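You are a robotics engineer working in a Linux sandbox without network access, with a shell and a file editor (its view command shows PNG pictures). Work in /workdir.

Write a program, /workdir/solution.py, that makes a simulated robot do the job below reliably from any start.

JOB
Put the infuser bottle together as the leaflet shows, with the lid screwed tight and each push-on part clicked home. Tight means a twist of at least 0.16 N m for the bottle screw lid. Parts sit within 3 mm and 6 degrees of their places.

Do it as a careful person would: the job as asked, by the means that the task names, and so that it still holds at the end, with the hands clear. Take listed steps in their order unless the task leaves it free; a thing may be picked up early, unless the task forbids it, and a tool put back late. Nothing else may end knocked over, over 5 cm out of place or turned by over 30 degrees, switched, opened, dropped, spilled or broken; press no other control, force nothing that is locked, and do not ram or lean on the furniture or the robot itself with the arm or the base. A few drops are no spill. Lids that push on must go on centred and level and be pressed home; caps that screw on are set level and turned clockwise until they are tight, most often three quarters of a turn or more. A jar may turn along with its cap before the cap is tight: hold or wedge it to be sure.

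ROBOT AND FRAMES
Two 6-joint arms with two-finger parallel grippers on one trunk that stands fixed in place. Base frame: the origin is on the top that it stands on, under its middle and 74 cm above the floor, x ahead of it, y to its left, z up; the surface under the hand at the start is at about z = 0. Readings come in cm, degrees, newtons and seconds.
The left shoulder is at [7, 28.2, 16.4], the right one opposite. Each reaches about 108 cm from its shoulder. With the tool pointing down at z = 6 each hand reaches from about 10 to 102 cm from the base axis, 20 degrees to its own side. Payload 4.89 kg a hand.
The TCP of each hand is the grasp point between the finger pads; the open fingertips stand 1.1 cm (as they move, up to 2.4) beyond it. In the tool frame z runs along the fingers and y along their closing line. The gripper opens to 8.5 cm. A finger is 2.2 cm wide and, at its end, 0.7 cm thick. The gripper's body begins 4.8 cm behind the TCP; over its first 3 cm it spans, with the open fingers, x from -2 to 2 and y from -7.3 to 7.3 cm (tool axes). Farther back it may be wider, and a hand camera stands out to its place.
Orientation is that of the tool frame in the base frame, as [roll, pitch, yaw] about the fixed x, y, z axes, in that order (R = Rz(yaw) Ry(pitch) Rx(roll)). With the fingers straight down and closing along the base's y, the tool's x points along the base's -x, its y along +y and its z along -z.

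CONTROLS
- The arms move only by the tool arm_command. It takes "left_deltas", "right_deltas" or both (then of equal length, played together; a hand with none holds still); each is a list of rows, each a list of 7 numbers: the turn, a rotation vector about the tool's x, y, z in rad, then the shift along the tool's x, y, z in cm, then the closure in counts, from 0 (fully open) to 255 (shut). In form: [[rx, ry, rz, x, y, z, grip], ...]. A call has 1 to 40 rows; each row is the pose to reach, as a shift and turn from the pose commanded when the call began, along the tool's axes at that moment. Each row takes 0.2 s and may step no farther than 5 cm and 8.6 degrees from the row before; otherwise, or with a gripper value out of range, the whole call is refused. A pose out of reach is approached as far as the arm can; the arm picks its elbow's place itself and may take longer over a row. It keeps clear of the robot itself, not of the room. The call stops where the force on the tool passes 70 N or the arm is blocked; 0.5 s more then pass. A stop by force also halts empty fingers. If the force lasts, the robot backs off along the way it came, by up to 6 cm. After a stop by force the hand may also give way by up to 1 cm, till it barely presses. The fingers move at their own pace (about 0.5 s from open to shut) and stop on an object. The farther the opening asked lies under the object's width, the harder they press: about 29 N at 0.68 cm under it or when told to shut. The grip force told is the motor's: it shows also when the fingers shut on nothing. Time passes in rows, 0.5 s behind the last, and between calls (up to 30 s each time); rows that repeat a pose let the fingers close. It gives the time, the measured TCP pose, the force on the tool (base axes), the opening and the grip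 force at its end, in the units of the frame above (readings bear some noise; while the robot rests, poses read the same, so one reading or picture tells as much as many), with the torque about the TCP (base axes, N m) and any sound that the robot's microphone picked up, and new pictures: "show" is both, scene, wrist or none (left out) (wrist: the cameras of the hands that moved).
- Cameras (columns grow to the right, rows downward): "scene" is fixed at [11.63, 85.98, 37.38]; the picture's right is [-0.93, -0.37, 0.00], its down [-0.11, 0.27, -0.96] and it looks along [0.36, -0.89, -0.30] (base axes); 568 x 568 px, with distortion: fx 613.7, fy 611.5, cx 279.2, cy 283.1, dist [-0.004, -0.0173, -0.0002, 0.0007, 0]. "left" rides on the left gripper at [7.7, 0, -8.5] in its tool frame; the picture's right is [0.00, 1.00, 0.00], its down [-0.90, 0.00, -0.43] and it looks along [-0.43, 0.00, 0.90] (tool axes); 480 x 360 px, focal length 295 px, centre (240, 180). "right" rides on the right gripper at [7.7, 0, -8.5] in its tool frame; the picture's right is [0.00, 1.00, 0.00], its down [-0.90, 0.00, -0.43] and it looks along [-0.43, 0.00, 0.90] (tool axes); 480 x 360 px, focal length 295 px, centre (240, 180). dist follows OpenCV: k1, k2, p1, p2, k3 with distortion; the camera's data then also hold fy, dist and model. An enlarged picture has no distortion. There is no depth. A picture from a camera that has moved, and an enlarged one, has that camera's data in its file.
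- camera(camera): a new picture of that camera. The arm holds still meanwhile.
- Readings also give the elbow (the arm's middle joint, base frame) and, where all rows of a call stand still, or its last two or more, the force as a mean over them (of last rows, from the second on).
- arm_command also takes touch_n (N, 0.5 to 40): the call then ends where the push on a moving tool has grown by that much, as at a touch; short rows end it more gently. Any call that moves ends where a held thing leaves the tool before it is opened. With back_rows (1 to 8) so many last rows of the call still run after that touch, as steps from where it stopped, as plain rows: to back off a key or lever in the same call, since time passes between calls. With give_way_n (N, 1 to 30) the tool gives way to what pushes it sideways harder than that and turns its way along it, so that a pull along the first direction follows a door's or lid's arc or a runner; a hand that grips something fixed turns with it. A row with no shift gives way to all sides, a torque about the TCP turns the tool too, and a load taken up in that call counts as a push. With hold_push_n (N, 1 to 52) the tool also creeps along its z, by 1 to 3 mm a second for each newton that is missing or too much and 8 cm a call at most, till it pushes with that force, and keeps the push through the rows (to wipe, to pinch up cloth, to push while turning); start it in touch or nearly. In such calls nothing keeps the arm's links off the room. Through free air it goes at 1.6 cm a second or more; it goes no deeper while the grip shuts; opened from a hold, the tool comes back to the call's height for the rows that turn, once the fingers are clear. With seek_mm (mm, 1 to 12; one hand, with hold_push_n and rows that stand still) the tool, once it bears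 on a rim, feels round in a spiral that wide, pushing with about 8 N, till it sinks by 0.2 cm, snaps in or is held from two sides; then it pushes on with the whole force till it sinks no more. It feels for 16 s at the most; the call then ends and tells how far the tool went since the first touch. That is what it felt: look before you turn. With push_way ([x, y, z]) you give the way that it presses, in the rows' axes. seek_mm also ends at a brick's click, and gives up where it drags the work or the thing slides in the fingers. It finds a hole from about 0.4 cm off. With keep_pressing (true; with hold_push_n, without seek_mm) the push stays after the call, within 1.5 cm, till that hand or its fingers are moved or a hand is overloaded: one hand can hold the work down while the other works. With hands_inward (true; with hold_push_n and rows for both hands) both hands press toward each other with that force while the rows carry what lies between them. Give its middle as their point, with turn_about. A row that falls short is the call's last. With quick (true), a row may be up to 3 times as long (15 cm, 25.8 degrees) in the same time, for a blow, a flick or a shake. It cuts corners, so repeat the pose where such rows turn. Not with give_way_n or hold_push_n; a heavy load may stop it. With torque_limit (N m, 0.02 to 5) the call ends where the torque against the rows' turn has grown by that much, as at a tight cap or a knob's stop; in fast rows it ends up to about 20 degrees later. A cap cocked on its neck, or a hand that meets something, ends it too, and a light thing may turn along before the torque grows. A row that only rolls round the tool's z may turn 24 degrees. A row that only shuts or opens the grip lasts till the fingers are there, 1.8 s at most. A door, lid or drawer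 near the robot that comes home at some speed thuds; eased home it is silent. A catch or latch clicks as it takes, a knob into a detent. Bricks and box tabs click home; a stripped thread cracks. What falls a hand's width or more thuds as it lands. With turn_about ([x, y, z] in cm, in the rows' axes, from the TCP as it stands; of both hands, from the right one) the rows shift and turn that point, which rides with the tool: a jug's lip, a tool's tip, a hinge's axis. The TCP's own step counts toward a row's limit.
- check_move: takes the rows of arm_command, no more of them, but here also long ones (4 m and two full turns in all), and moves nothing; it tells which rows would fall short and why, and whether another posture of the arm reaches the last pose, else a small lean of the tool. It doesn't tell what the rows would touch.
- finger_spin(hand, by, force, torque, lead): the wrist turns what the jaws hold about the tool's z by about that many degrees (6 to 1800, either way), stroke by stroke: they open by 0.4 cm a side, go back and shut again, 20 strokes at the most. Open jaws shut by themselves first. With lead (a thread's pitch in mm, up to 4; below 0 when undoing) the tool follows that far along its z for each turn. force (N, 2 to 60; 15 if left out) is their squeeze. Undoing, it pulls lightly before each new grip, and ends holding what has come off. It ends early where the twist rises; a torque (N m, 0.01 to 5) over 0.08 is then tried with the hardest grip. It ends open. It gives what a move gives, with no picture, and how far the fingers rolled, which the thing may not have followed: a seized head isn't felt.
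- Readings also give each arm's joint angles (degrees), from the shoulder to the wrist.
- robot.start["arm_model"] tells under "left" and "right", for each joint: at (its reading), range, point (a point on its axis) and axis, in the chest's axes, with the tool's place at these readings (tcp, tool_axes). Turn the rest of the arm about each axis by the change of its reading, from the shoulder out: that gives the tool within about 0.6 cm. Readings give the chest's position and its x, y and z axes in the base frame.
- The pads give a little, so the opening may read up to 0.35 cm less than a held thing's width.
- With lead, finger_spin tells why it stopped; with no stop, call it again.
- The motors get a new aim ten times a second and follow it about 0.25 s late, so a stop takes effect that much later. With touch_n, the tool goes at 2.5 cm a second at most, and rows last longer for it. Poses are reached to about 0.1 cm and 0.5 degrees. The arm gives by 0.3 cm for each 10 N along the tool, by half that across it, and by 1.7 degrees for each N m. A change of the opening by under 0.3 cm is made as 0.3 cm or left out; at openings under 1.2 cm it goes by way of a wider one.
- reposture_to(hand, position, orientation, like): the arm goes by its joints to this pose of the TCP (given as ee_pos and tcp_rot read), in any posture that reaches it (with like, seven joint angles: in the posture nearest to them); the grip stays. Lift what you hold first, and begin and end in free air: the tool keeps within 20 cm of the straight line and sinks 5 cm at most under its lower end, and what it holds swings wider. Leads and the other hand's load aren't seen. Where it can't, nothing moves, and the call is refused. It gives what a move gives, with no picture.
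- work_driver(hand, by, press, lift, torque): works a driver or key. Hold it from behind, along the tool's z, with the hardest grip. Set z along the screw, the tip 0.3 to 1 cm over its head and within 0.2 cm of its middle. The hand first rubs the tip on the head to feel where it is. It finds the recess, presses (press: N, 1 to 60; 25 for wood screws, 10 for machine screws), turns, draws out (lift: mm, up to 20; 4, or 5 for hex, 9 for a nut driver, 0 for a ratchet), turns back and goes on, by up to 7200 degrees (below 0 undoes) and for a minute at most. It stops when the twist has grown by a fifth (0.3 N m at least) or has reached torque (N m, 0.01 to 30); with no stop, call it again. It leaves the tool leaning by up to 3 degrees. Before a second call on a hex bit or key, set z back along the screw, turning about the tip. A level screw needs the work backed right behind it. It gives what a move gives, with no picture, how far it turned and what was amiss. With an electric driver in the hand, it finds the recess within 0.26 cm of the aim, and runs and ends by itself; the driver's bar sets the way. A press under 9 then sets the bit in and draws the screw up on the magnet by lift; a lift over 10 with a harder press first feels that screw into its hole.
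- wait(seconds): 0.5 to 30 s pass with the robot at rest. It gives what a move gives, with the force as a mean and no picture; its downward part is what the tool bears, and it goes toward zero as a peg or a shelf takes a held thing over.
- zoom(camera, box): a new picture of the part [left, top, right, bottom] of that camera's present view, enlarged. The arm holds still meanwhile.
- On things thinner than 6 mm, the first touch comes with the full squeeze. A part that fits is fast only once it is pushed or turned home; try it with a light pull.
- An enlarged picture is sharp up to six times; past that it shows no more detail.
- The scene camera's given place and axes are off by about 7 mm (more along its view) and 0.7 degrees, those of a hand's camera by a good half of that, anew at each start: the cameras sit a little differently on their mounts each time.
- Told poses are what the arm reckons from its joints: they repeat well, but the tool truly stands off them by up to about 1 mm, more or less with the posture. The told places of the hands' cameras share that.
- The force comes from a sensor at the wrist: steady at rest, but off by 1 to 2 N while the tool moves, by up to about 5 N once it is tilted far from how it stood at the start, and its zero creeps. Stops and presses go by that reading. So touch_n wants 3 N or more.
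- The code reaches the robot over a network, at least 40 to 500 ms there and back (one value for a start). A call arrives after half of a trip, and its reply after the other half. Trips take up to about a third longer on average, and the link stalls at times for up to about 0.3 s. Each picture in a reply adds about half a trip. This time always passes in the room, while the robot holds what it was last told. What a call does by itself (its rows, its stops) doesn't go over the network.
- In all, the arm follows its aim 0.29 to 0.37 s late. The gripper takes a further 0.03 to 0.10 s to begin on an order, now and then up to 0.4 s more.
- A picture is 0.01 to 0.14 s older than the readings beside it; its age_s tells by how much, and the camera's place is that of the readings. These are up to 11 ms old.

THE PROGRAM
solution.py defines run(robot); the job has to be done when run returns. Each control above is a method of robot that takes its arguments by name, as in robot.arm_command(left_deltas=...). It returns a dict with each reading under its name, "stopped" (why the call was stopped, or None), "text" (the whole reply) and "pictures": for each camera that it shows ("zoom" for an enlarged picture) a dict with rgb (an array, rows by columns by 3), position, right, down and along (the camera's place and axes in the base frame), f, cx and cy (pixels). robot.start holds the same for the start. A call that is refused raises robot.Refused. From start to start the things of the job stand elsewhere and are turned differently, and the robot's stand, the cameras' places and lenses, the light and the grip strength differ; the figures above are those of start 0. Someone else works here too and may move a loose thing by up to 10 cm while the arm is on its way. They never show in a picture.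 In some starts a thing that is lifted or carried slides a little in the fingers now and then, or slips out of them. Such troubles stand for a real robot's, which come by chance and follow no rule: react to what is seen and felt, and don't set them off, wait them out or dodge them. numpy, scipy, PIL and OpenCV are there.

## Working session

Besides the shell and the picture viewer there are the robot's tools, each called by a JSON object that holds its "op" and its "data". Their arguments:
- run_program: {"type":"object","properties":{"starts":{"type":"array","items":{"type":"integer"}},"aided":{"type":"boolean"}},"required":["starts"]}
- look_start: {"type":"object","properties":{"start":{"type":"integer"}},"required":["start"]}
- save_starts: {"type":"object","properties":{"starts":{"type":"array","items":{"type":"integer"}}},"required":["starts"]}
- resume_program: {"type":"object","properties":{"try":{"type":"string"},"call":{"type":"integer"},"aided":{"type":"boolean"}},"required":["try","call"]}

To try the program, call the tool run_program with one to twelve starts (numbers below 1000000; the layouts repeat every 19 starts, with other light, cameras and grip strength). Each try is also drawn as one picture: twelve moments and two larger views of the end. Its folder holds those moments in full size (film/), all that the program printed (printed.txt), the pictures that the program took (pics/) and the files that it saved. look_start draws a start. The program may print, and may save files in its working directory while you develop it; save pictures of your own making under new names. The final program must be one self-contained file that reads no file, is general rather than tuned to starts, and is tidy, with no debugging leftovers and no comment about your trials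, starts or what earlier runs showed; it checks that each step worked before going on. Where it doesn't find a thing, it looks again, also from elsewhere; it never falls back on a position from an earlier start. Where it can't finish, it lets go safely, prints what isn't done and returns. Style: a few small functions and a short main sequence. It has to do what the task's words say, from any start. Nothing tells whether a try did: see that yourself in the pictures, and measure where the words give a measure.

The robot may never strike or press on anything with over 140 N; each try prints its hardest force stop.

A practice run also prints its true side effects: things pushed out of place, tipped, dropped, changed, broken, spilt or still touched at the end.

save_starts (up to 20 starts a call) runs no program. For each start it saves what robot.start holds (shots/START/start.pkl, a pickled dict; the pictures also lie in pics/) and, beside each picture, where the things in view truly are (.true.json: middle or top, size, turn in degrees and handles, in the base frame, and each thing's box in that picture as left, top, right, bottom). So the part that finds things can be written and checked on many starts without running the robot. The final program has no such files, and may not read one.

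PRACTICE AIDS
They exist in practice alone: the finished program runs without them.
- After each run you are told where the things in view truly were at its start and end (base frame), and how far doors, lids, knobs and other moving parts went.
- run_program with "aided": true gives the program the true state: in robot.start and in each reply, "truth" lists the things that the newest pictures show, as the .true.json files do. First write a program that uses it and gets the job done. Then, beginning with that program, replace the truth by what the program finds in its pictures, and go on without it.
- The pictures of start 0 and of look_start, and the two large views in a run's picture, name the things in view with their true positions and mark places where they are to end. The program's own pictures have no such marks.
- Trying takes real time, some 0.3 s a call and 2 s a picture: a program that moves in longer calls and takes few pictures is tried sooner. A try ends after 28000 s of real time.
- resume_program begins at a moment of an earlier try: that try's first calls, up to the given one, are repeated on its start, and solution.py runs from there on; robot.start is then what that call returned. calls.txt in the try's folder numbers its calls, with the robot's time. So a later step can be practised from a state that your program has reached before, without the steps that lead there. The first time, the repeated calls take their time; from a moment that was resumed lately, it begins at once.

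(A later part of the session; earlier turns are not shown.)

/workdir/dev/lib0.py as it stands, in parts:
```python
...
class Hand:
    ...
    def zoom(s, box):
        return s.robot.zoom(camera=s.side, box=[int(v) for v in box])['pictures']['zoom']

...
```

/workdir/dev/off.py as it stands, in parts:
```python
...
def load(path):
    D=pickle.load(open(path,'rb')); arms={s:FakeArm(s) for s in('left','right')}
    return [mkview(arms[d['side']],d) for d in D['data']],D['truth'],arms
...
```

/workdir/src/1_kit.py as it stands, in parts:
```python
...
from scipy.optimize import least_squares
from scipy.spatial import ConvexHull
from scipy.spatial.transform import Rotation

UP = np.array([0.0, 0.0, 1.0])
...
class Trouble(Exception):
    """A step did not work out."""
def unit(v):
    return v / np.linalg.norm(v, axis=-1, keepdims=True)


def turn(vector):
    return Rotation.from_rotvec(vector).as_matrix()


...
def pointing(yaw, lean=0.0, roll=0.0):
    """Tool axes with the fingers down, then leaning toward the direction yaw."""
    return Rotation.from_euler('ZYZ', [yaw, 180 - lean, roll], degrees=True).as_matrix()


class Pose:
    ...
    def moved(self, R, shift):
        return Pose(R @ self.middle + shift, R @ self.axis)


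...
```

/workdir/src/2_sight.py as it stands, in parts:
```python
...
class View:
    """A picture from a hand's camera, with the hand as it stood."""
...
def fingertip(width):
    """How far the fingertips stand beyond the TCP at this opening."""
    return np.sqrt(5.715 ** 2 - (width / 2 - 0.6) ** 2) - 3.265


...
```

```bash
cd /workdir && cat dev/off.py dev/kin.py dev/lib0.py dev/collect.py; cat tmp/t2.py
```

```text
import sys,pickle,glob,time,json
src=''.join(open(f).read() for f in sorted(glob.glob('/workdir/src/*.py')))
exec(compile(src,'src','exec'))
np.set_printoptions(precision=2,suppress=True,linewidth=200)
NAMES={'bottle boot':BOOT,'bottle body':BODY,'grip sleeve':SLEEVE,'carry loop':LOOP,'infuser basket':BASKET,'ice stick':STICK,'ice stick stopper':STOPPER,'strainer':STRAINER,'seal ring':RING,'bottle screw lid':LID,'drinking spout':SPOUT,'spout cap':CAP}
class FakeArm:
    def __init__(s,side):
        s.side=side; s.eye=np.array([7.7,0,-8.42]); a=unit(np.array([-.43,0,.903])); s.lens=np.array([[0,1,0],np.cross(a,[0,1,0]),a]).T
def mkview(arm,d):
    arm.p,arm.R,arm.width=d['p'],d['R'],d['w']; v=View(arm,d['pic']); v.rgb=d['pic']['rgb']; v.tag=d['tag']; return v
def load(path):
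    D=pickle.load(open(path,'rb')); arms={s:FakeArm(s) for s in('left','right')}
    return [mkview(arms[d['side']],d) for d in D['data']],D['truth'],arms
def draw(v,parts,k=1):
    im=cv2.resize(v.rgb[...,::-1],None,fx=k,fy=k,interpolation=cv2.INTER_CUBIC)
    for part in parts:
        P,_,w=edges(part,v)
        for u,ww in zip((v.project(P)+0.5)*k-0.5,w):
            x,y=int(round(u[0])),int(round(u[1])); im[y:y+1+(k>1),x:x+1+(k>1)]=(0,0,255) if ww>0.5 else (0,255,255)
    return im[::-1,::-1].copy()
def grid(ims,cols,path,sc=1):
    H=max(i.shape[0] for i in ims);W=max(i.shape[1] for i in ims)
    ims=[np.pad(i,((0,H-i.shape[0]),(0,W-i.shape[1]),(0,0))) for i in ims]
    while len(ims)%cols: ims.append(ims[0]*0)
    im=np.vstack([np.hstack(ims[k:k+cols]) for k in range(0,len(ims),cols)])
    cv2.imwrite(path,im if sc==1 else cv2.resize(im,None,fx=sc,fy=sc,interpolation=cv2.INTER_AREA))
import numpy as np
from scipy.spatial.transform import Rotation as Rot
def down(yaw=0.0, lean=0.0, roll=0.0):
    return Rot.from_euler('ZYZ', [yaw, 180 - lean, roll], degrees=True).as_matrix()
class Chain:
    def __init__(s, start, side):
        m=start['arm_model'][side]; k=[0,1,3,4,5,6]
        A=np.array(start['chest axes']).T; o=np.array(start['chest position'])
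        s.at=np.array(m['at'])[k]; s.range=np.array(m['range'])[k]
        s.point=np.array(m['point'])[k]@A.T+o; s.axis=np.array(m['axis'])[k]@A.T
        s.axis/=np.linalg.norm(s.axis,axis=1)[:,None]
        s.tcp=A@m['tcp']+o; s.R=A@np.array(m['tool_axes']).T
    def fk(s,q):
        R,t=np.eye(3),np.zeros(3); P=[];W=[]
        for p,a,d in zip(s.point,s.axis,np.radians(q-s.at)):
            P.append(R@p+t); W.append(R@a)
            Q=Rot.from_rotvec(a*d).as_matrix()
            t=t+R@(p-Q@p); R=R@Q
        return R@s.tcp+t,R@s.R,np.array(P),np.array(W)
    def ik(s,p,R,q,n=30):
        q=np.array(q,float)
        for _ in range(n):
            t,T,P,W=s.fk(q)
            e=np.r_[(p-t)/30,Rot.from_matrix(R@T.T).as_rotvec()]
            if np.abs(e).max()<1e-3: return q
            J=np.r_[np.cross(W,t-P).T/30,W.T]
            d=np.linalg.solve(J.T@J+1e-4*np.eye(6),J.T@e)
            q+=np.degrees(d)*min(1,0.4/np.abs(d).max())
        return None
import numpy as np, cv2, pickle
from scipy.spatial.transform import Rotation as Rot

def down(yaw=0.0, lean=0.0):
    """Tool orientation: fingers down, leaning ahead by lean, turned by yaw."""
    return (Rot.from_euler('z', yaw, degrees=True) * Rot.from_euler('y', 180 - lean, degrees=True)).as_matrix()

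SKIP=('pictures','text','truth','chest position','chest axes')
class Hand:
    def __init__(s, robot, side):
        s.robot, s.side = robot, side
        s.take(robot.start)
        s.grip = 0 if s.width>8.3 else 255
    def take(s, r):
        s.last = r
        s.p = np.array(r[s.side + '_ee_pos'], float)
        s.R = Rot.from_euler('xyz', r[s.side + '_tcp_rot'], degrees=True).as_matrix()
        s.force = np.array(r[s.side + '_wrist_force'], float)
        s.width = r[s.side + '_width']
        s.joints = r[s.side + '_joint angles']
    def say(s, tag=''):
        r=s.last
        extra={k:str(v)[:150] for k,v in r.items() if k not in SKIP and not k.startswith(('left','right','stopped in')) and v is not None and k!='clock'}
        print(tag, r['clock'], s.side[0], s.p, r[s.side+'_tcp_rot'], 'F',s.force,'M',r[s.side+'_moment'],'w',s.width,r[s.side+'_grip_force'], extra or '')
    def send(s, rows, **kw):
        r = s.robot.arm_command(**{s.side + '_deltas': [[float(v) for v in r] for r in rows]}, **kw)
        s.take(r)
        return r
    def move(s, p=None, R=None, grip=None, step=4.0, turn=8.0, hold=0, **kw):
        p = s.p if p is None else np.array(p, float)
        R = s.R if R is None else R
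        if grip is not None: s.grip = grip
        while True:
            d = s.R.T @ (p - s.p)
            rv = Rot.from_matrix(s.R.T @ R).as_rotvec()
            n = int(max(1, np.ceil(np.linalg.norm(d) / step), np.ceil(np.degrees(np.linalg.norm(rv)) / turn)))
            rows = [[*(rv * k / n), *(d * k / n), s.grip] for k in range(1, n + 1)]
            rows += [rows[-1]] * hold
            r = s.send(rows[:40], **kw)
            if r['stopped'] and 'touch_n' not in kw: print('STOP', r['stopped'])
            if r['stopped'] or len(rows) <= 40:
                return r
    def go(s,p,R=None,**kw):
        R = s.R if R is None else R
        s.move(p,R,hold=1,**kw)
        if np.linalg.norm(s.p-p)>0.03: s.move(p,R,hold=1)
    def still(s, n=3, grip=None, **kw):
        if grip is not None: s.grip = grip
        return s.send([[0,0,0,0,0,0,s.grip]]*n, **kw)
    def cam(s):
        return s.robot.camera(camera=s.side)['pictures'][s.side]
    def zoom(s, box):
        return s.robot.zoom(camera=s.side, box=[int(v) for v in box])['pictures']['zoom']

def proj(pic, P):
    d = np.asarray(P, float) - pic['position']
    z = d @ pic['along']
    return np.stack([pic['cx'] + pic['f'] * (d @ pic['right']) / z, pic['cy'] + pic['f'] * (d @ pic['down']) / z], -1)

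def keep(name, pic):
    pickle.dump(pic, open(name + '.pkl', 'wb'))

def truth(robot, pre=None):
    r=robot.camera(camera='scene')
    T={t['name']:t for t in r['truth']}
    if pre:
        for n in pre:
            if n in T: print('   truth',n,T[n]['centre'],'tilt',T[n]['tilt'],'yaw',T[n]['yaw'],T[n]['foot_top_z'])
    return T

def tip(w): return np.sqrt(5.715**2-(w/2-0.6)**2)-3.265
def cnt(w): return int(np.clip(round(255*(1-w/8.5)),0,255))
def snap(robot,name,c,size=12):
    sc=robot.camera(camera='scene')['pictures']['scene']
    u=proj(sc,c); h=sc['f']*size/((c-sc['position'])@sc['along'])
    robot.zoom(camera='scene',box=[int(v) for v in (max(0,u[0]-h),max(0,u[1]-h),min(568,u[0]+h),min(568,u[1]+h))])
def pick(H,xy,ztip,w,yaw,safe=30,squeeze=1.0):
    H.move([*H.p[:2],max(H.p[2],safe)])
    H.go([*xy,safe],down(yaw),grip=cnt(w+1.4))
    H.go([*xy,ztip+tip(w)],down(yaw),step=2.5)
    H.still(4,grip=cnt(w-squeeze)); H.say('grip')
    H.move([*xy,safe]); H.say('lifted')
def side(H,c,az,dist=16,size=4):
    """look at c from the side with H's camera"""
    Rm=down(az,45); al=Rm@[-0.43,0,0.9]
    H.go(np.array(c)-dist*al-Rm@[7.7,0,-8.5],Rm)
def shot(H,c,size):
    p=H.cam(); u=proj(p,c); d=(c-p['position'])@p['along']
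    h=min(180,max(30,p['f']*size/d))
    x0=np.clip(u[0]-h*4/3,0,480-h*8/3); y0=np.clip(u[1]-h,0,360-2*h)
    return H.zoom([x0,y0,x0+h*8/3,y0+2*h])
def top(H,c,yaw,size=3,h=14):
    Rm=down(yaw,-8); H.go(np.array(c)+[0,0,h]-Rm@[7.7,0,-8.5],Rm); return shot(H,np.array(c),size)
def press(H,robot,names,forces=(8,14,20,26)):
    for F in forces:
        H.still(8,hold_push_n=F); H.say(f'push{F} tip %.2f'%(H.p[2]-tip(H.width)))
        if H.last.get('heard'): break
    truth(robot,names)
# data collection (aided): survey + calibration + close views, all from safe heights
def ori(yaw,lean,roll=0): return Rot.from_euler('ZYZ', [yaw, 180 - lean, roll], degrees=True).as_matrix()
DATA=[]
def rec(tag,H,pic,r=None):
    DATA.append(dict(tag=tag,side=H.side,pic=pic,p=H.p.copy(),R=H.R.copy(),w=H.width,q=H.joints))
TRUTH={}
def upd(r):
    for t in r.get('truth') or []: TRUTH[t['name']]=t
def aim(H,c,size):
    cam=H.p+H.R@[7.7,0,-8.45]; A=H.R@np.array([[0,1,0],[-.903,0,-.43],[-.43,0,.903]]).T
    d=(c-cam)@A; u=np.array([240,180])+295.4*d[:2]/d[2]; h=min(180,max(30,295.4*size/d[2]))
    x0=np.clip(u[0]-h*4/3,0,480-h*8/3); y0=np.clip(u[1]-h,0,360-2*h)
    return H.zoom([x0,y0,x0+h*8/3,y0+2*h])
def look(H,tag,c,yaw,lean,off,d,size,sidew=0,zmin=8):
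    Rm=ori(yaw,lean); ray=Rm@[-np.sin(np.radians(off)),np.tan(np.radians(sidew)),np.cos(np.radians(off))]; ray/=np.linalg.norm(ray)
    p=c-d*ray-Rm@[7.7,0,-8.45]
    if p[2]<zmin: p=p-ray*(zmin-p[2])/-ray[2]
    H.move(p,Rm,hold=2); rec(tag,H,aim(H,c,size))
def run(robot):
    L, R = Hand(robot,'left'), Hand(robot,'right'); upd(robot.start)
    for H,s in ((L,1),(R,-1)):
        H.move([40,s*36,34])
    for H,s in ((L,1),(R,-1)):
        for x,y,lean in ((39,33,0),(39,11,0),(31,11,-20),(33,33,-20)):
            H.move([x,s*y,33],ori(0,lean),hold=2); r=robot.camera(camera=H.side); upd(r); rec('survey',H,r['pictures'][H.side])
        H.move([38,s*40,35],ori(0,0))
    B=np.array(TRUTH['bottle boot']['centre'])
    for H,s in ((L,1),(R,-1)):
        for yaw,lean,off,d,sw in ((0,0,10,38,0),(0,0,30,22,0),(-s*100,0,10,20,20),(-s*100,0,30,36,-20),(s*50,0,10,20,-20),(s*50,0,30,22,15)):
            look(H,'calib',B,yaw,lean,off,d,4,sw,zmin=13.5)
        H.move([*H.p[:2],22],ori(0,0))
        for n,t in sorted(TRUTH.items(),key=lambda t:t[1]['centre'][1]*s):
            c=np.array(t['centre'])
            if any(k in n for k in ('tumbler','leaflet','board','boot')) or not (c[1]-B[1])*s>0 or abs(c[1])>55: continue
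            size=max(t['size'])/2+1
            yaw=np.degrees(np.arctan2(c[1]-s*42,c[0]-6)) if c[0]>24 else -s*120
            look(H,n,c,yaw,0,10,22,size,zmin=14); look(H,n,c,yaw,0,33,24,size,zmin=14)
        H.move([*H.p[:2],25]); H.move([38,s*40,35],ori(0,0))
    pickle.dump(dict(data=DATA,truth=TRUTH,start={k:v for k,v in robot.start.items() if k!='pictures'}),open('data.pkl','wb'))
    print({n:(t['centre'],t['tilt']) for n,t in TRUTH.items() if 'spout' in n})
exec(open('/workdir/dev/off.py').read())
ims=[]
for s in map(int,sys.argv[1:]):
    V,T,arms=load(f'runs/025_start{s}/data.pkl')
    S=[v for v in V if v.tag=='survey']; t=time.time()
    top=Worktop(S); print(s,'board',top.centre-T['bottle work board']['centre'][:2],len(top.fittings),round(time.time()-t,1))
    for p in PARTS: p.pose=None
    for n,p in NAMES.items():
        t=time.time(); R=p.rests()
        s1=recognise(p,S,R[:1],top); p1=p.pose; p.pose=None
        s2=recognise(p,S,R[1:],top); p2=p.pose
        p.pose=p1 if s1>s2*0.9 else p2
        e=None if not p.pose else p.pose.middle-T[n]['centre']
        print(f"   {p.name:10} up {s1:.2f} other {s2:.2f} tilt {p2.tilt if p2 else -1:.0f} | true tilt {T[n]['tilt']} got {p.pose.tilt if p.pose else -1:.0f} err {e} {time.time()-t:.1f}s")
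    for k in(3,2,6,7): ims.append(draw(S[k],[p for p in PARTS if p.pose]))
grid(ims,4,'tmp/a.png')
```

View /workdir/start0/pics/000_scene.png

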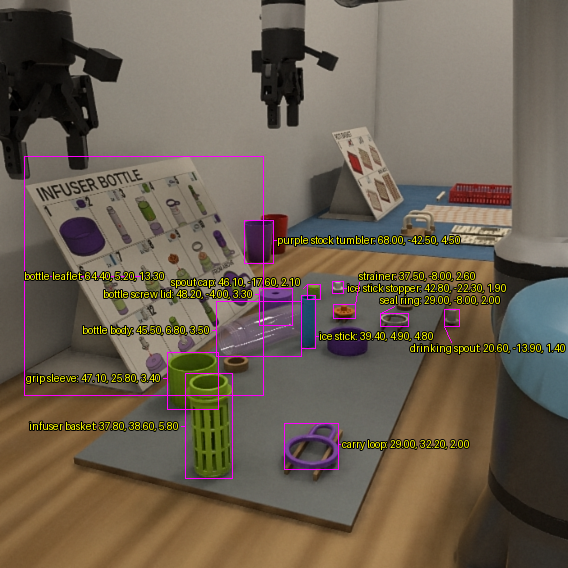

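```bash
cd /workdir && time python tmp/t2.py 2 8 12 13 9 18
```

```text
2 board [0.   0.25] 548 0.4
   boot       up 0.43 other 0.38 tilt 178 | true tilt 0 got 1 err [-0.06  0.01 -0.05] 3.3s
   body       up 0.05 other 0.25 tilt 90 | true tilt 90 got 90 err [ 0.15 -0.01 -0.16] 2.0s
   sleeve     up 0.47 other 0.47 tilt 180 | true tilt 0 got 0 err [0.08 0.   0.05] 1.1s
   carry loop up 0.46 other 0.47 tilt 179 | true tilt 0 got 0 err [-0.01  1.59 -0.31] 1.9s
   basket     up 0.17 other 0.61 tilt 86 | true tilt 87 got 86 err [ 0.11  0.02 -0.21] 1.1s
   ice stick  up 0.45 other 0.45 tilt 180 | true tilt 0 got 1 err [-0.05 -0.03 -0.14] 1.5s
   stopper    up 0.40 other 0.36 tilt 179 | true tilt 0 got 1 err [-0.09  0.04  0.06] 3.9s
   strainer   up 0.19 other 0.22 tilt 143 | true tilt 0 got 143 err [ 0.01  0.09 -0.9 ] 1.9s
   seal ring  up 0.45 other 0.47 tilt 179 | true tilt 0 got 1 err [-0.11  0.02 -0.09] 2.6s
   lid        up 0.59 other 0.44 tilt 179 | true tilt 0 got 0 err [ 0.    0.01 -0.04] 3.3s
   spout      up 0.52 other 0.34 tilt 178 | true tilt 0 got 0 err [-0.16 -0.02 -0.3 ] 3.3s
   cap        up 0.43 other 0.38 tilt 178 | true tilt 0 got 3 err [-0.19  0.25 -0.41] 2.0s
8 board [0. 0.] 548 0.4
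   boot       up 0.29 other 0.32 tilt 179 | true tilt 0 got 1 err [-0.13  0.99  0.08] 2.6s
   body       up 0.05 other 0.27 tilt 89 | true tilt 90 got 89 err [ 0.68  0.09 -0.28] 1.5s
   sleeve     up 0.33 other 0.30 tilt 178 | true tilt 0 got 2 err [0.06 0.55 0.4 ] 2.0s
   carry loop up 0.56 other 0.60 tilt 180 | true tilt 0 got 0 err [ 0.54  1.66 -0.1 ] 1.5s
   basket     up 0.51 other 0.37 tilt 175 | true tilt 0 got 1 err [0.56 0.13 0.01] 1.5s
   ice stick  up 0.36 other 0.34 tilt 180 | true tilt 0 got 1 err [ 0.56  0.16 -0.16] 1.4s
   stopper    up 0.48 other 0.42 tilt 180 | true tilt 0 got 1 err [-0.63  0.35  0.79] 3.7s
   strainer   up 0.15 other 0.20 tilt 145 | true tilt 0 got 145 err [-0.1   0.27 -0.66] 2.5s
   seal ring  up 0.10 other 0.14 tilt 90 | true tilt 0 got 90 err [20.55 49.94  1.18] 2.0s
   lid        up 0.39 other 0.22 tilt 177 | true tilt 0 got 1 err [-0.31  0.35  0.97] 1.4s
   spout      up 0.38 other 0.43 tilt 179 | true tilt 0 got 179 err [-0.36  0.4   0.02] 2.7s
   cap        up 0.40 other 0.35 tilt 178 | true tilt 0 got 1 err [-0.62  0.34  0.92] 2.6s
12 board [0.25 0.  ] 506 0.3
   boot       up 0.47 other 0.48 tilt 179 | true tilt 0 got 0 err [ 0.23  0.02 -0.1 ] 2.4s
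   body       up 0.07 other 0.25 tilt 91 | true tilt 90 got 91 err [ 0.34 -0.07  0.27] 1.4s
   sleeve     up 0.53 other 0.54 tilt 179 | true tilt 0 got 1 err [ 0.24  0.1  -0.08] 2.4s
   carry loop up 0.32 other 0.31 tilt 179 | true tilt 0 got 1 err [ 0.25  1.15 -0.46] 1.3s
   basket     up 0.45 other 0.34 tilt 177 | true tilt 0 got 1 err [ 0.32 -0.06  0.35] 1.6s
   ice stick  up 0.50 other 0.49 tilt 180 | true tilt 0 got 1 err [ 0.2   0.09 -0.09] 1.4s
   stopper    up 0.54 other 0.43 tilt 180 | true tilt 0 got 0 err [ 0.25  0.15 -0.04] 3.9s
   strainer   up 0.33 other 0.31 tilt 145 | true tilt 0 got 0 err [ 0.16  0.12 -0.34] 1.0s
   seal ring  up 0.58 other 0.63 tilt 180 | true tilt 0 got 0 err [ 0.16  0.07 -0.21] 2.8s
   lid        up 0.65 other 0.48 tilt 179 | true tilt 0 got 1 err [ 0.21  0.11 -0.2 ] 1.8s
   spout      up 0.51 other 0.02 tilt 101 | true tilt 0 got 0 err [ 0.27  0.13 -0.02] 3.5s
   cap        up 0.51 other 0.44 tilt 178 | true tilt 0 got 2 err [ 0.25 -0.01  0.1 ] 2.7s
13 board [0. 0.] 525 0.3
   boot       up 0.51 other 0.46 tilt 179 | true tilt 0 got 1 err [ 0.02 -0.31 -0.49] 2.1s
   body       up 0.08 other 0.30 tilt 91 | true tilt 90 got 91 err [-0.03 -0.29 -0.16] 2.0s
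   sleeve     up 0.50 other 0.50 tilt 180 | true tilt 0 got 0 err [ 0.02 -0.28 -0.23] 1.3s
   carry loop up 0.34 other 0.52 tilt 180 | true tilt 0 got 180 err [0.13 1.45 0.15] 1.0s
   basket     up 0.47 other 0.36 tilt 177 | true tilt 0 got 0 err [ 0.17 -0.12 -0.22] 1.6s
   ice stick  up 0.43 other 0.44 tilt 179 | true tilt 0 got 0 err [ 0.03 -0.24 -0.5 ] 1.4s
   stopper    up 0.54 other 0.46 tilt 179 | true tilt 0 got 1 err [ 0.06 -0.26 -0.46] 3.3s
   strainer   up 0.33 other 0.30 tilt 146 | true tilt 0 got 0 err [ 0.04 -0.25 -0.74] 2.1s
   seal ring  up 0.38 other 0.41 tilt 180 | true tilt 0 got 0 err [-0.02 -0.27 -0.52] 1.9s
   lid        up 0.59 other 0.43 tilt 180 | true tilt 0 got 0 err [ 0.11 -0.25 -0.58] 2.2s
   spout      up 0.64 other 0.48 tilt 180 | true tilt 0 got 0 err [ 0.01 -0.24 -0.37] 2.6s
   cap        up 0.45 other 0.39 tilt 179 | true tilt 0 got 2 err [ 0.01 -0.26 -0.37] 2.2s
9 board [-0.25  0.25] 531 0.3
   boot       up 0.42 other 0.39 tilt 179 | true tilt 0 got 0 err [-0.03  0.07 -0.22] 2.2s
   body       up 0.05 other 0.26 tilt 92 | true tilt 90 got 92 err [ 0.02 -0.08 -0.09] 1.6s
   sleeve     up 0.44 other 0.43 tilt 179 | true tilt 0 got 1 err [-0.14  0.05  0.24] 0.7s
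   carry loop up 0.35 other 0.38 tilt 179 | true tilt 0 got 0 err [-0.36  1.56 -0.26] 1.7s
   basket     up 0.47 other 0.34 tilt 178 | true tilt 0 got 0 err [-0.35  0.35 -0.92] 0.4s
   ice stick  up 0.51 other 0.49 tilt 179 | true tilt 0 got 0 err [ 0.04  0.14 -0.27] 1.3s
   stopper    up 0.44 other 0.45 tilt 180 | true tilt 0 got 1 err [ 0.01  0.07 -0.02] 3.3s
   strainer   up 0.21 other 0.21 tilt 148 | true tilt 0 got 1 err [ 0.02  0.13 -0.83] 1.2s
   seal ring  up 0.34 other 0.35 tilt 180 | true tilt 0 got 0 err [-0.06  0.12 -0.31] 2.1s
   lid        up 0.52 other 0.40 tilt 180 | true tilt 0 got 0 err [-0.14  0.01  0.07] 1.8s
   spout      up 0.42 other 0.29 tilt 179 | true tilt 0 got 2 err [-0.14 -0.05  0.24] 2.9s
   cap        up 0.57 other 0.47 tilt 179 | true tilt 0 got 0 err [-0.09 -0.03  0.11] 1.4s
18 board [0.   0.25] 499 0.4
   boot       up 0.44 other 0.37 tilt 178 | true tilt 0 got 1 err [0.2  0.52 0.13] 2.0s
   body       up 0.06 other 0.36 tilt 88 | true tilt 90 got 88 err [-0.01  0.05 -0.07] 1.9s
   sleeve     up 0.46 other 0.46 tilt 179 | true tilt 0 got 1 err [-0.07  0.06  0.35] 2.1s
   carry loop up 0.54 other 0.57 tilt 180 | true tilt 0 got 0 err [-0.17  1.46  0.1 ] 0.9s
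   basket     up 0.19 other 0.61 tilt 88 | true tilt 87 got 88 err [-0.14 -0.09  0.02] 1.4s
   ice stick  up 0.46 other 0.45 tilt 177 | true tilt 0 got 3 err [-0.04  0.38  0.39] 1.2s
   stopper    up 0.57 other 0.44 tilt 179 | true tilt 0 got 0 err [0.05 0.54 0.26] 3.5s
   strainer   up 0.25 other 0.24 tilt 147 | true tilt 0 got 1 err [ 0.15  0.56 -0.16] 1.4s
   seal ring  up 0.34 other 0.37 tilt 180 | true tilt 0 got 0 err [0.12 0.57 0.13] 2.1s
   lid        up 0.63 other 0.45 tilt 179 | true tilt 0 got 1 err [0.09 0.53 0.14] 1.3s
   spout      up 0.46 other 0.32 tilt 179 | true tilt 0 got 1 err [0.09 0.56 0.16] 3.0s
   cap        up 0.46 other 0.40 tilt 177 | true tilt 0 got 2 err [-0.02  0.37  0.52] 2.6s
real	2m35.036s
user	4m38.797s
sys	0m0.507s
```

```bash
cd /workdir && python - <<'E'
import pickle,numpy as np
np.set_printoptions(precision=4,suppress=True,linewidth=200)
s=pickle.load(open('shots/1/start.pkl','rb'))
print(s.keys())
for k,v in s['arm_model']['left'].items(): print(k,v)
print({k:v for k,v in s['pictures']['left'].items() if k!='rgb'})
for i in range(19):
    s=pickle.load(open(f'shots/{i}/start.pkl','rb'))
    from scipy.spatial.transform import Rotation as Ro
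    o=[]
    for side in('left','right'):
        c=s['pictures'][side]; R=Ro.from_euler('xyz',s[side+'_tcp_rot'],degrees=True).as_matrix()
        o+= [np.round((c['position']-np.array(s[side+'_ee_pos']))@R,2), round(c['f'],1), 'dist' in c, s[side+'_ee_pos']]
    print(i,*o,s['chest position'])
D=pickle.load(open('runs/025_start1/data.pkl','rb'))
for n,t in D['truth'].items(): print(t)
E
grep -rh "fall short" runs/*/printed.txt | head -8 | cut -c1-600
```

```text
dict_keys(['stopped', 'text', 'clock', 'left_ee_pos', 'left_tcp_rot', 'left_wrist_force', 'left_moment', 'left_width', 'left_grip_force', 'left_joint angles', 'left_elbow', 'right_ee_pos', 'right_tcp_rot', 'right_wrist_force', 'right_moment', 'right_width', 'right_grip_force', 'right_joint angles', 'right_elbow', 'chest position', 'chest axes', 'pictures', 'arm_model'])
at [8.53, -0.66, 0.0, 98.38, 97.75, 90.0, 8.56]
range [[-170.0, 170.0], [-95.0, 112.0], [0.0, 0.0], [2.0, 164.0], [-66.0, 273.0], [-170.0, 170.0], [-175.0, 175.0]]
point [[6.0, 42.0, 0.0], [3.95, 28.35, 0.0], [3.95, 28.35, 0.0], [5.41, 41.38, 42.5], [43.83, 35.62, 37.24], [41.94, 23.06, 37.24], [51.84, 21.58, 27.24]]
axis [[0.0, 0.0, -1.0], [0.1482, 0.989, 0.0], [0.0, 0.0, 0.0], [0.1482, 0.989, 0.0], [-0.1482, -0.989, 0.0], [0.989, -0.1482, 0.0005], [-0.0005, 0.0001, 1.0]]
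slides [False, False, False, False, False, False, False]
tcp [51.84, 21.58, 13.04]
tool_axes [[-1.0, -0.0007, -0.0005], [-0.0007, 1.0, -0.0001], [0.0005, -0.0001, -1.0]]
{'position': array([44.07, 21.78, 37.89]), 'right': array([-0.0011,  1.    ,  0.0006]), 'down': array([0.9026, 0.0007, 0.4306]), 'along': array([ 0.4306,  0.001 , -0.9026]), 'f': 295.4, 'cx': 240.0, 'cy': 180.0, 'age_s': 0.033}
0 [ 7.52 -0.09 -8.46] 295.4 False [59.48, 32.57, 30.18] [ 7.71  0.02 -8.42] 295.4 False [52.58, -19.56, 32.75] [0.01, 0.0, 16.41]
1 [ 7.77  0.2  -8.47] 295.4 False [51.84, 21.58, 29.42] [ 7.64 -0.   -8.42] 295.4 False [52.27, -20.23, 27.01] [-0.0, -0.0, 16.39]
2 [ 7.51  0.07 -8.45] 295.4 False [47.98, 29.06, 25.3] [ 7.71 -0.   -8.43] 295.4 False [56.91, -20.06, 30.48] [-0.01, -0.02, 16.41]
3 [ 7.52 -0.04 -8.47] 295.4 False [47.49, 0.94, 26.9] [ 7.73 -0.01 -8.44] 295.4 False [49.97, -53.01, 27.6] [-0.0, 0.01, 16.4]
4 [ 7.8   0.19 -8.47] 295.4 False [52.55, 19.78, 31.85] [ 7.66 -0.04 -8.4 ] 295.4 False [52.97, -18.51, 33.13] [0.01, -0.01, 16.39]
5 [ 7.46  0.11 -8.48] 295.4 False [54.18, 14.52, 31.86] [ 7.71 -0.01 -8.38] 295.4 False [58.96, -30.68, 35.33] [0.01, -0.01, 16.4]
6 [ 7.49 -0.14 -8.44] 295.4 False [53.92, 15.43, 28.71] [ 7.75  0.01 -8.43] 295.4 False [54.89, -35.85, 25.2] [-0.01, 0.01, 16.41]
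7 [ 7.66 -0.19 -8.47] 295.4 False [47.45, -0.94, 29.29] [ 7.7   0.02 -8.41] 295.4 False [47.56, -46.88, 29.61] [-0.01, 0.01, 16.42]
8 [ 7.51  0.03 -8.46] 295.4 False [56.06, 1.98, 25.87] [ 7.71 -0.02 -8.43] 295.4 False [53.41, -46.99, 35.31] [-0.01, -0.03, 16.41]
9 [ 7.66  0.19 -8.46] 295.4 False [47.66, 29.56, 35.26] [ 7.71 -0.02 -8.43] 295.4 False [54.71, -12.56, 26.71] [-0.0, -0.0, 16.39]
10 [ 7.81  0.04 -8.47] 295.4 False [55.34, 9.0, 30.98] [ 7.66 -0.01 -8.42] 295.4 False [63.64, -40.21, 33.31] [0.0, 0.01, 16.41]
11 [ 7.59 -0.17 -8.46] 295.4 False [52.47, 19.75, 29.74] [ 7.72  0.02 -8.45] 295.4 False [55.01, -25.84, 29.89] [-0.0, 0.03, 16.38]
12 [ 7.48  0.03 -8.45] 295.4 False [47.47, -1.08, 28.46] [ 7.72 -0.   -8.39] 295.4 False [45.14, -50.47, 33.39] [0.0, 0.01, 16.39]
13 [ 7.59  0.08 -8.47] 295.4 False [55.56, 7.79, 35.49] [ 7.74 -0.01 -8.45] 295.4 False [60.31, -48.79, 31.21] [0.0, 0.01, 16.41]
14 [ 7.54  0.06 -8.44] 295.4 False [54.29, 14.16, 31.22] [ 7.7  -0.04 -8.43] 295.4 False [58.56, -46.75, 33.89] [-0.01, -0.0, 16.4]
15 [ 7.89  0.02 -8.45] 295.4 False [64.24, 8.26, 27.48] [ 7.66  0.01 -8.42] 295.4 False [49.57, -52.75, 27.55] [0.01, 0.0, 16.4]
16 [ 7.68  0.15 -8.46] 295.4 False [47.35, 2.39, 27.74] [ 7.68  0.   -8.44] 295.4 False [56.19, -43.12, 32.9] [-0.01, -0.01, 16.41]
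17 [ 7.53  0.08 -8.46] 295.4 False [55.27, 9.58, 30.24] [ 7.69 -0.04 -8.42] 295.4 False [49.79, -33.0, 25.53] [0.0, 0.0, 16.4]
18 [ 7.64 -0.22 -8.46] 295.4 False [55.94, 3.36, 34.31] [ 7.7   0.05 -8.41] 295.4 False [46.49, -31.29, 33.87] [0.02, 0.02, 16.41]
{'name': 'grip sleeve', 'centre': [27.6, 16.0, 3.4], 'size': [6.0, 6.0, 5.0], 'yaw': 158.0, 'tilt': 0, 'foot_top_z': [0.9, 5.9]}
{'name': 'carry loop', 'centre': [19.0, 27.2, 2.0], 'size': [8.6, 5.6, 0.8], 'yaw': -90.0, 'tilt': 0, 'foot_top_z': [1.6, 2.4]}
{'name': 'infuser basket', 'centre': [30.7, 43.8, 2.0], 'size': [4.4, 4.4, 9.7], 'yaw': -168.0, 'tilt': 87, 'foot_top_z': [-0.8, 4.8]}
{'name': 'ice stick', 'centre': [40.4, 10.7, 4.8], 'size': [2.2, 2.2, 7.7], 'yaw': -111.0, 'tilt': 0, 'foot_top_z': [0.9, 8.6]}
{'name': 'seal ring', 'centre': [19.0, -13.0, 2.0], 'size': [4.4, 4.4, 0.5], 'yaw': -90.0, 'tilt': 0, 'foot_top_z': [1.7, 2.2]}
{'name': 'bottle body', 'centre': [30.7, 0.9, 3.5], 'size': [5.2, 5.2, 15.0], 'yaw': -131.0, 'tilt': 90, 'foot_top_z': [0.9, 6.1]}
{'name': 'ice stick stopper', 'centre': [37.7, -30.6, 1.9], 'size': [2.2, 2.2, 2.0], 'yaw': -66.0, 'tilt': 0, 'foot_top_z': [0.9, 2.9]}
{'name': 'strainer', 'centre': [27.5, -13.0, 2.6], 'size': [3.7, 3.7, 1.7], 'yaw': -90.0, 'tilt': 0, 'foot_top_z': [1.7, 3.4]}
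{'name': 'bottle screw lid', 'centre': [36.6, -21.9, 3.3], 'size': [5.6, 5.6, 4.7], 'yaw': -142.0, 'tilt': 0, 'foot_top_z': [0.9, 5.6]}
{'name': 'spout cap', 'centre': [41.0, -0.4, 2.1], 'size': [2.3, 2.3, 2.3], 'yaw': 136.0, 'tilt': 0, 'foot_top_z': [0.9, 3.2]}
{'name': 'bottle leaflet', 'centre': [54.2, 0.4, 13.3], 'size': [42.0, 19.3, 26.5], 'yaw': -91.0, 'tilt': 0, 'foot_top_z': [0.0, 26.5]}
{'name': 'yellow stock tumbler', 'centre': [58.5, 45.5, 4.5], 'size': [6.8, 6.8, 9.0], 'yaw': 90.0, 'tilt': 0, 'foot_top_z': [0.0, 9.0]}
{'name': 'purple stock tumbler', 'centre': [58.0, -47.5, 4.5], 'size': [6.8, 6.8, 9.0], 'yaw': 90.0, 'tilt': 0, 'foot_top_z': [0.0, 9.0]}
{'name': 'blue stock tumbler', 'centre': [48.5, 52.5, 4.5], 'size': [6.8, 6.8, 9.0], 'yaw': 90.0, 'tilt': 0, 'foot_top_z': [0.0, 9.0]}
{'name': 'bottle work board', 'centre': [27.5, -1.0, 1.1], 'size': [76.0, 30.0, 2.1], 'yaw': -90.0, 'tilt': 0, 'foot_top_z': [0.0, 2.1]}
{'name': 'green stock tumbler', 'centre': [57.0, 54.0, 4.5], 'size': [6.8, 6.8, 9.0], 'yaw': 90.0, 'tilt': 0, 'foot_top_z': [0.0, 9.0]}
{'name': 'red stock tumbler', 'centre': [57.5, -56.0, 4.5], 'size': [6.8, 6.8, 9.0], 'yaw': 90.0, 'tilt': 0, 'foot_top_z': [0.0, 9.0]}
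{'name': 'bottle boot', 'centre': [23.5, -1.0, 2.1], 'size': [6.0, 6.0, 2.4], 'yaw': -90.0, 'tilt': 0, 'foot_top_z': [0.9, 3.3]}
{'name': 'drinking spout', 'centre': [9.7, 8.1, 1.0], 'size': [2.3, 2.3, 2.7], 'yaw': -130.0, 'tilt': 103, 'foot_top_z': [-0.9, 2.8]}
{'stopped': None, 'text': 'left hand would fall short: row 2 (row 2: the arm would meet the other arm; short by 64.0 cm and 0.0 degrees; no clear posture reaches the last pose from here)', 'left hand would fall short': 'row 2 (row 2: the arm would meet the other arm; short by 64.0 cm and 0.0 degrees; no clear posture reaches the last pose from here)', 'truth': [{'name': 'grip sleeve', 'centre': [32.0, 10.9, 3.4], 'size': [6.0, 6.0, 5.0], 'yaw': -156.0, 'tilt': 0, 'foot_top_z': [0.9, 5.9]}, {'name': 'carry loop', 'centre': [24.0, 22.2, 2.0], 'size': [8.6, 5.6, 0.8], 'yaw': -90.0, 'tilt': 0, 'fo
```

```bash
cd /workdir && cat > src/4_arm.py <<'E'


# ---------------------------------------------------------------- moving

JOINTS = [0, 1, 3, 4, 5, 6]


def hand_balls(width):
    """Balls (x, y, z, radius) in the tool's frame that make up the hand at this opening."""
    tip, half = fingertip(width), width / 2
    side = [(x, half + 0.35, tip - 0.35, 0.35) for x in (-0.75, 0, 0.75)]
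    side += [(x, half + 0.65, tip - back, 0.75) for x in (-0.4, 0.4) for back in (1.3, 2.3, 3.3)]
    side += [(0, half + 1.2, tip - 4.3, 1.4), (0, half + 2.3, tip - 5.2, 1.4), (0, 1.8, -7, 2),
             (0, 4.2 + half / 2, -5.4 - half / 5, 1.5), (0, 5.2 + half / 5, -6.4 - half / 2, 1.6),
             (7.75, 1.1, -10.15, 2.3), (5, 0, -11.5, 2), (-4.1, 0.8, -10.3, 2.1)]
    return np.vstack([side, np.multiply(side, [1, -1, 1, 1]), [(0, 0, z, 3.9) for z in range(-9, -24, -3)]])


class Arm:
    """An arm with its gripper and camera, and the part that it holds."""

    def __init__(self, robot, side):
        start, model = robot.start, robot.start['arm_model'][side]
        chest, origin = np.array(start['chest axes']), start['chest position']
        self.robot, self.side, self.sign = robot, side, 1 if side == 'left' else -1
        self.zero, self.limits, points, axes = (np.array(model[k])[JOINTS] for k in ('at', 'range', 'point', 'axis'))
        self.points, self.axes = points @ chest + origin, unit(axes @ chest)
        self.tcp, self.tool = model['tcp'] @ chest + origin, (model['tool_axes'] @ chest).T
        self.limits[[2, 4], 0] = 10
        self.load, self.held, self.clicks = None, None, 0
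        self.read(start)
        camera = start['pictures'][side]
        self.opening, self.f, self.eye = self.width, camera['f'], (camera['position'] - self.p) @ self.R
        self.lens = self.R.T @ np.column_stack([camera[key] for key in ('right', 'down', 'along')])

    def read(self, reply):
        self.p, self.joints, self.width, self.moment = (
            np.array(reply[f'{self.side}_{key}']) for key in ('ee_pos', 'joint angles', 'width', 'moment'))
        self.R = Rotation.from_euler('xyz', reply[f'{self.side}_tcp_rot'], degrees=True).as_matrix()
        self.joints, self.stopped = self.joints[JOINTS], reply['stopped']
        self.clicks += 'snap' in str(reply.get('heard'))
        if self.load:
            self.load.pose = self.held.moved(self.R, self.p)

    def hold(self, part):
        """Notes that the part, where it is now, moves with the hand."""
        self.load, self.held = part, part.pose.moved(self.R.T, -self.p @ self.R)

    def forward(self, joints):
        """The tool's pose, and the joints' points and axes, at these joint angles."""
        R, shift, points, axes = np.eye(3), np.zeros(3), [], []
        for point, axis, change in zip(self.points, self.axes, np.radians(joints - self.zero)):
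            points.append(R @ point + shift)
            axes.append(R @ axis)
            R = R @ turn(axis * change)
            shift = points[-1] - R @ point
        return R @ self.tcp + shift, R @ self.tool, np.array(points), np.array(axes)

    def inverse(self, p, R):
        """The joint angles for this pose of the tool, or None."""
        x, y, _ = p - 24 * R[:, 2] - self.points[0]
        joints = np.array([-np.degrees(np.arctan2(y, x)) - 20 * self.sign, 0, 100, 100, 90, 0])
        for _ in range(30):
            now, axes_now, points, axes = self.forward(joints)
            error = np.r_[(p - now) / 30, rotation_vector(R @ axes_now.T)]
            if np.abs(error).max() < 1e-3:
                joints[5] = (joints[5] + 180) % 360 - 180
                return joints if (np.abs(joints - self.limits.mean(axis=1)) < np.ptp(self.limits, axis=1) / 2 - 2).all() else None
            jacobian = np.hstack([np.cross(axes, now - points) / 30, axes])
            change = np.linalg.solve(jacobian @ jacobian.T + 1e-4 * np.eye(6), jacobian @ error)
            joints += np.degrees(change) * min(1, 0.6 / np.abs(change).max())
        return None

    def hand(self, p, R, width):
        """The balls of the hand and the points of its load, with the tool in this pose."""
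        balls = hand_balls(width)
        if self.load:
            skin = self.load.skin[::37] @ self.held.frame.T + self.held.middle
            balls = np.vstack([balls, np.pad(skin, ((0, 0), (0, 1)))])
        return np.column_stack([balls[:, :3] @ R.T + p, balls[:, 3]])

    def balls(self, joints, width):
        """The balls of the forearm, the hand and its load at these joint angles."""
        p, R, points, _ = self.forward(joints)
        links = np.vstack([np.linspace(points[2], points[3], 7), np.linspace(points[3], points[4], 3)[1:],
                           np.linspace(points[4], points[5], 3)[1:]])
        return np.vstack([self.hand(p, R, width), np.pad(links, ((0, 0), (0, 1)), constant_values=5.5)])

    def rows(self, poses):
        grip = int(np.clip(round(255 * (1 - self.opening / 8.5)), 0, 255))
        return {f'{self.side}_deltas': [[*rotation_vector(self.R.T @ R).tolist(), *((p - self.p) @ self.R).tolist(), grip]
                                        for p, R in poses]}

    def allows(self, poses):
        """Whether the robot can take the tool through these poses."""
        reply = self.robot.check_move(**self.rows(poses[::-1][::len(poses) // 20 + 1][::-1]))
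        return not reply.get(f'{self.side} hand would fall short')

    def follow(self, poses, **options):
        """Takes the tool through the poses; tells why, if it was stopped on the way."""
        for first in range(0, len(poses), 40):
            self.read(self.robot.arm_command(**self.rows(poses[first:first + 40]), **options))
            if self.stopped:
                break
        return self.stopped

    def line(self, p, R, step=3.0):
        shift, rotation = p - self.p, rotation_vector(R @ self.R.T)
        count = int(max(np.linalg.norm(shift) / step, np.degrees(np.linalg.norm(rotation)) / 7)) + 1
        return [(self.p + shift * k, turn(rotation * k) @ self.R) for k in np.linspace(0, 1, count + 1)[1:]]

    def go(self, p, R):
        """Moves straight to the pose and settles exactly there."""
        for _ in range(3):
            self.follow(self.line(p, R) + [(p, R)])
            if np.linalg.norm(self.p - p) < 0.04:
                return
        if np.linalg.norm(self.p - p) > 0.5:
            raise Trouble(f'the {self.side} arm was held up: {self.stopped}')

    def feel(self, p, step):
        """Moves toward the point until the tool touches something; tells by how much it fell short."""
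        self.follow(self.line(p, self.R, step), touch_n=4)
        return np.linalg.norm(p - self.p)

    def back_off(self, distance):
        self.go(self.p - self.R[:, 2] * distance, self.R)

    def stay(self, rows, **options):
        self.follow([(self.p, self.R)] * rows, **options)

    def grip(self, *openings):
        for self.opening in openings:
            self.stay(3)

    def view(self, part=None):
        """A picture from this hand's camera: all of it, or enlarged round the part."""
        centre, half = np.array([240, 180]), 180
        if part:
            seen = ((part.pose.middle - self.p) @ self.R - self.eye) @ self.lens
            half = np.clip(self.f * (part.size + 1) / max(seen[2], 1), 30, 180)
            centre = centre + self.f * seen[:2] / max(seen[2], 1)
        size = np.array([half * 8 / 3, half * 2])
        corner = np.clip(centre - size / 2, 0, [480, 360] - size)
        reply = self.robot.zoom(camera=self.side, box=[int(v) for v in (*corner, *corner + size)])
        return View(self, reply['pictures']['zoom'])
E
python - <<'E'
import re
p='/workdir/src/1_kit.py'; s=open(p).read()
s=s.replace('''    return Rotation.from_rotvec(vector).as_matrix()
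''','''    return cv2.Rodrigues(np.array(vector, float))[0]


def rotation_vector(R):
    return Rotation.from_matrix(R).as_rotvec()
''')
s=s.replace("from scipy.spatial import ConvexHull\n","from scipy.spatial import ConvexHull\nfrom scipy.spatial.distance import cdist\n")
open(p,'w').write(s)
E
cat > tmp/t3.py <<'E'
exec(open('/workdir/dev/off.py').read())
class Rb: pass
r=Rb(); r.start=pickle.load(open('shots/1/start.pkl','rb'))
for side in('left','right'):
    a=Arm(r,side); print(side,a.joints,a.inverse(a.p,a.R),a.axes[0])
    t=time.time();n=0
    for x,y in((24,42),(9.7,8.1),(10.7,-1.2),(16,-36),(30,0),(50,-20),(15,30),(20,-45)):
        print(x,y,[a.inverse(np.array([x,y,4.]),pointing(yaw)) for yaw in(0,90)]); n+=2
    print((time.time()-t)/n)
    for az in(100,120,130,140,160):
        print(az,a.inverse(np.array([29,-6,10.4]),pointing(-a.sign*az,84,180)))
E
python tmp/t3.py
```

```text
left [ 8.5 -0.7 98.4 97.7 90.   8.6] [ 8.53 -0.64 98.37 97.73 90.    8.52] [ 0.  0. -1.]
24 42 [None, None]
9.7 8.1 [array([ 60.63,  -4.29, 145.54, 141.25,  90.  ,  60.62]), array([ 60.63,  -4.31, 145.55, 141.25,  90.  , 150.62])]
10.7 -1.2 [array([ 65.83,   8.6 , 131.81, 140.41,  90.  ,  65.82]), array([ 65.83,   8.59, 131.83, 140.42,  90.  , 155.82])]
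16 -36 [array([ 72.89,  48.54,  66.08, 114.62,  90.  ,  72.88]), array([ 72.89,  48.52,  66.11, 114.63,  90.  , 162.88])]
30 0 [array([ 44.17,  14.32, 124.2 , 138.51,  90.  ,  44.16]), array([ 44.17,  14.32, 124.21, 138.53,  90.  , 134.16])]
50 -20 [array([ 44.49,  45.06,  72.6 , 117.65,  90.  ,  44.48]), array([ 44.49,  45.08,  72.57, 117.65,  90.  , 134.48])]
15 30 [None, None]
20 -45 [array([72.11, 64.68, 34.67, 99.35, 90.  , 72.1 ]), array([ 72.12,  64.65,  34.72,  99.37,  90.  , 162.11])]
0.0030374079942703247
100 None
120 None
130 [ 21.51  28.18 115.14  71.65  19.42  17.34]
140 [ 23.39  32.59 106.32  62.07  27.2   11.74]
160 [28.29 40.95 90.01 49.94 42.07  6.69]
right [ 10.    1.3 100.  101.2  89.9   9.9] [  9.94   1.25 100.02 101.19  89.89   9.85] [0. 0. 1.]
24 42 [array([ 68.93,  60.  ,  43.94, 103.95,  90.  ,  68.93]), array([ 68.93,  60.01,  43.92, 103.94,  90.  , -21.07])]
9.7 8.1 [array([ 70.32,  16.4 , 121.26, 137.66,  90.  ,  70.32]), array([ 70.32,  16.41, 121.25, 137.66,  90.  , -19.67])]
10.7 -1.2 [array([ 64.38,   5.64, 135.42, 141.07,  90.  ,  64.38]), array([ 64.39,   5.65, 135.41, 141.06,  90.  , -25.61])]
16 -36 [None, None]
30 0 [array([ 44.16,  14.3 , 124.23, 138.53,  90.  ,  44.17]), array([ 44.17,  14.31, 124.22, 138.53,  90.  , -45.82])]
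50 -20 [array([ 10.75,  15.25, 122.9 , 138.15,  90.  ,  10.76]), array([ 10.76,  15.24, 122.91, 138.15,  90.  , -79.24])]
15 30 [array([ 72.23,  40.85,  80.42, 121.27,  90.  ,  72.23]), array([ 72.23,  40.86,  80.4 , 121.26,  90.  , -17.77])]
20 -45 [None, None]
0.004982173442840576
100 [ -2.35  10.16 147.77  94.1   13.71  25.53]
120 [  2.84  18.99 130.91  72.87  27.77  11.52]
130 [  6.07  23.14 123.53  67.32  34.38   8.83]
140 [  9.51  26.99 116.43  62.61  40.86   6.98]
160 [ 16.79  34.01 103.24  54.73  53.44   4.47]
```

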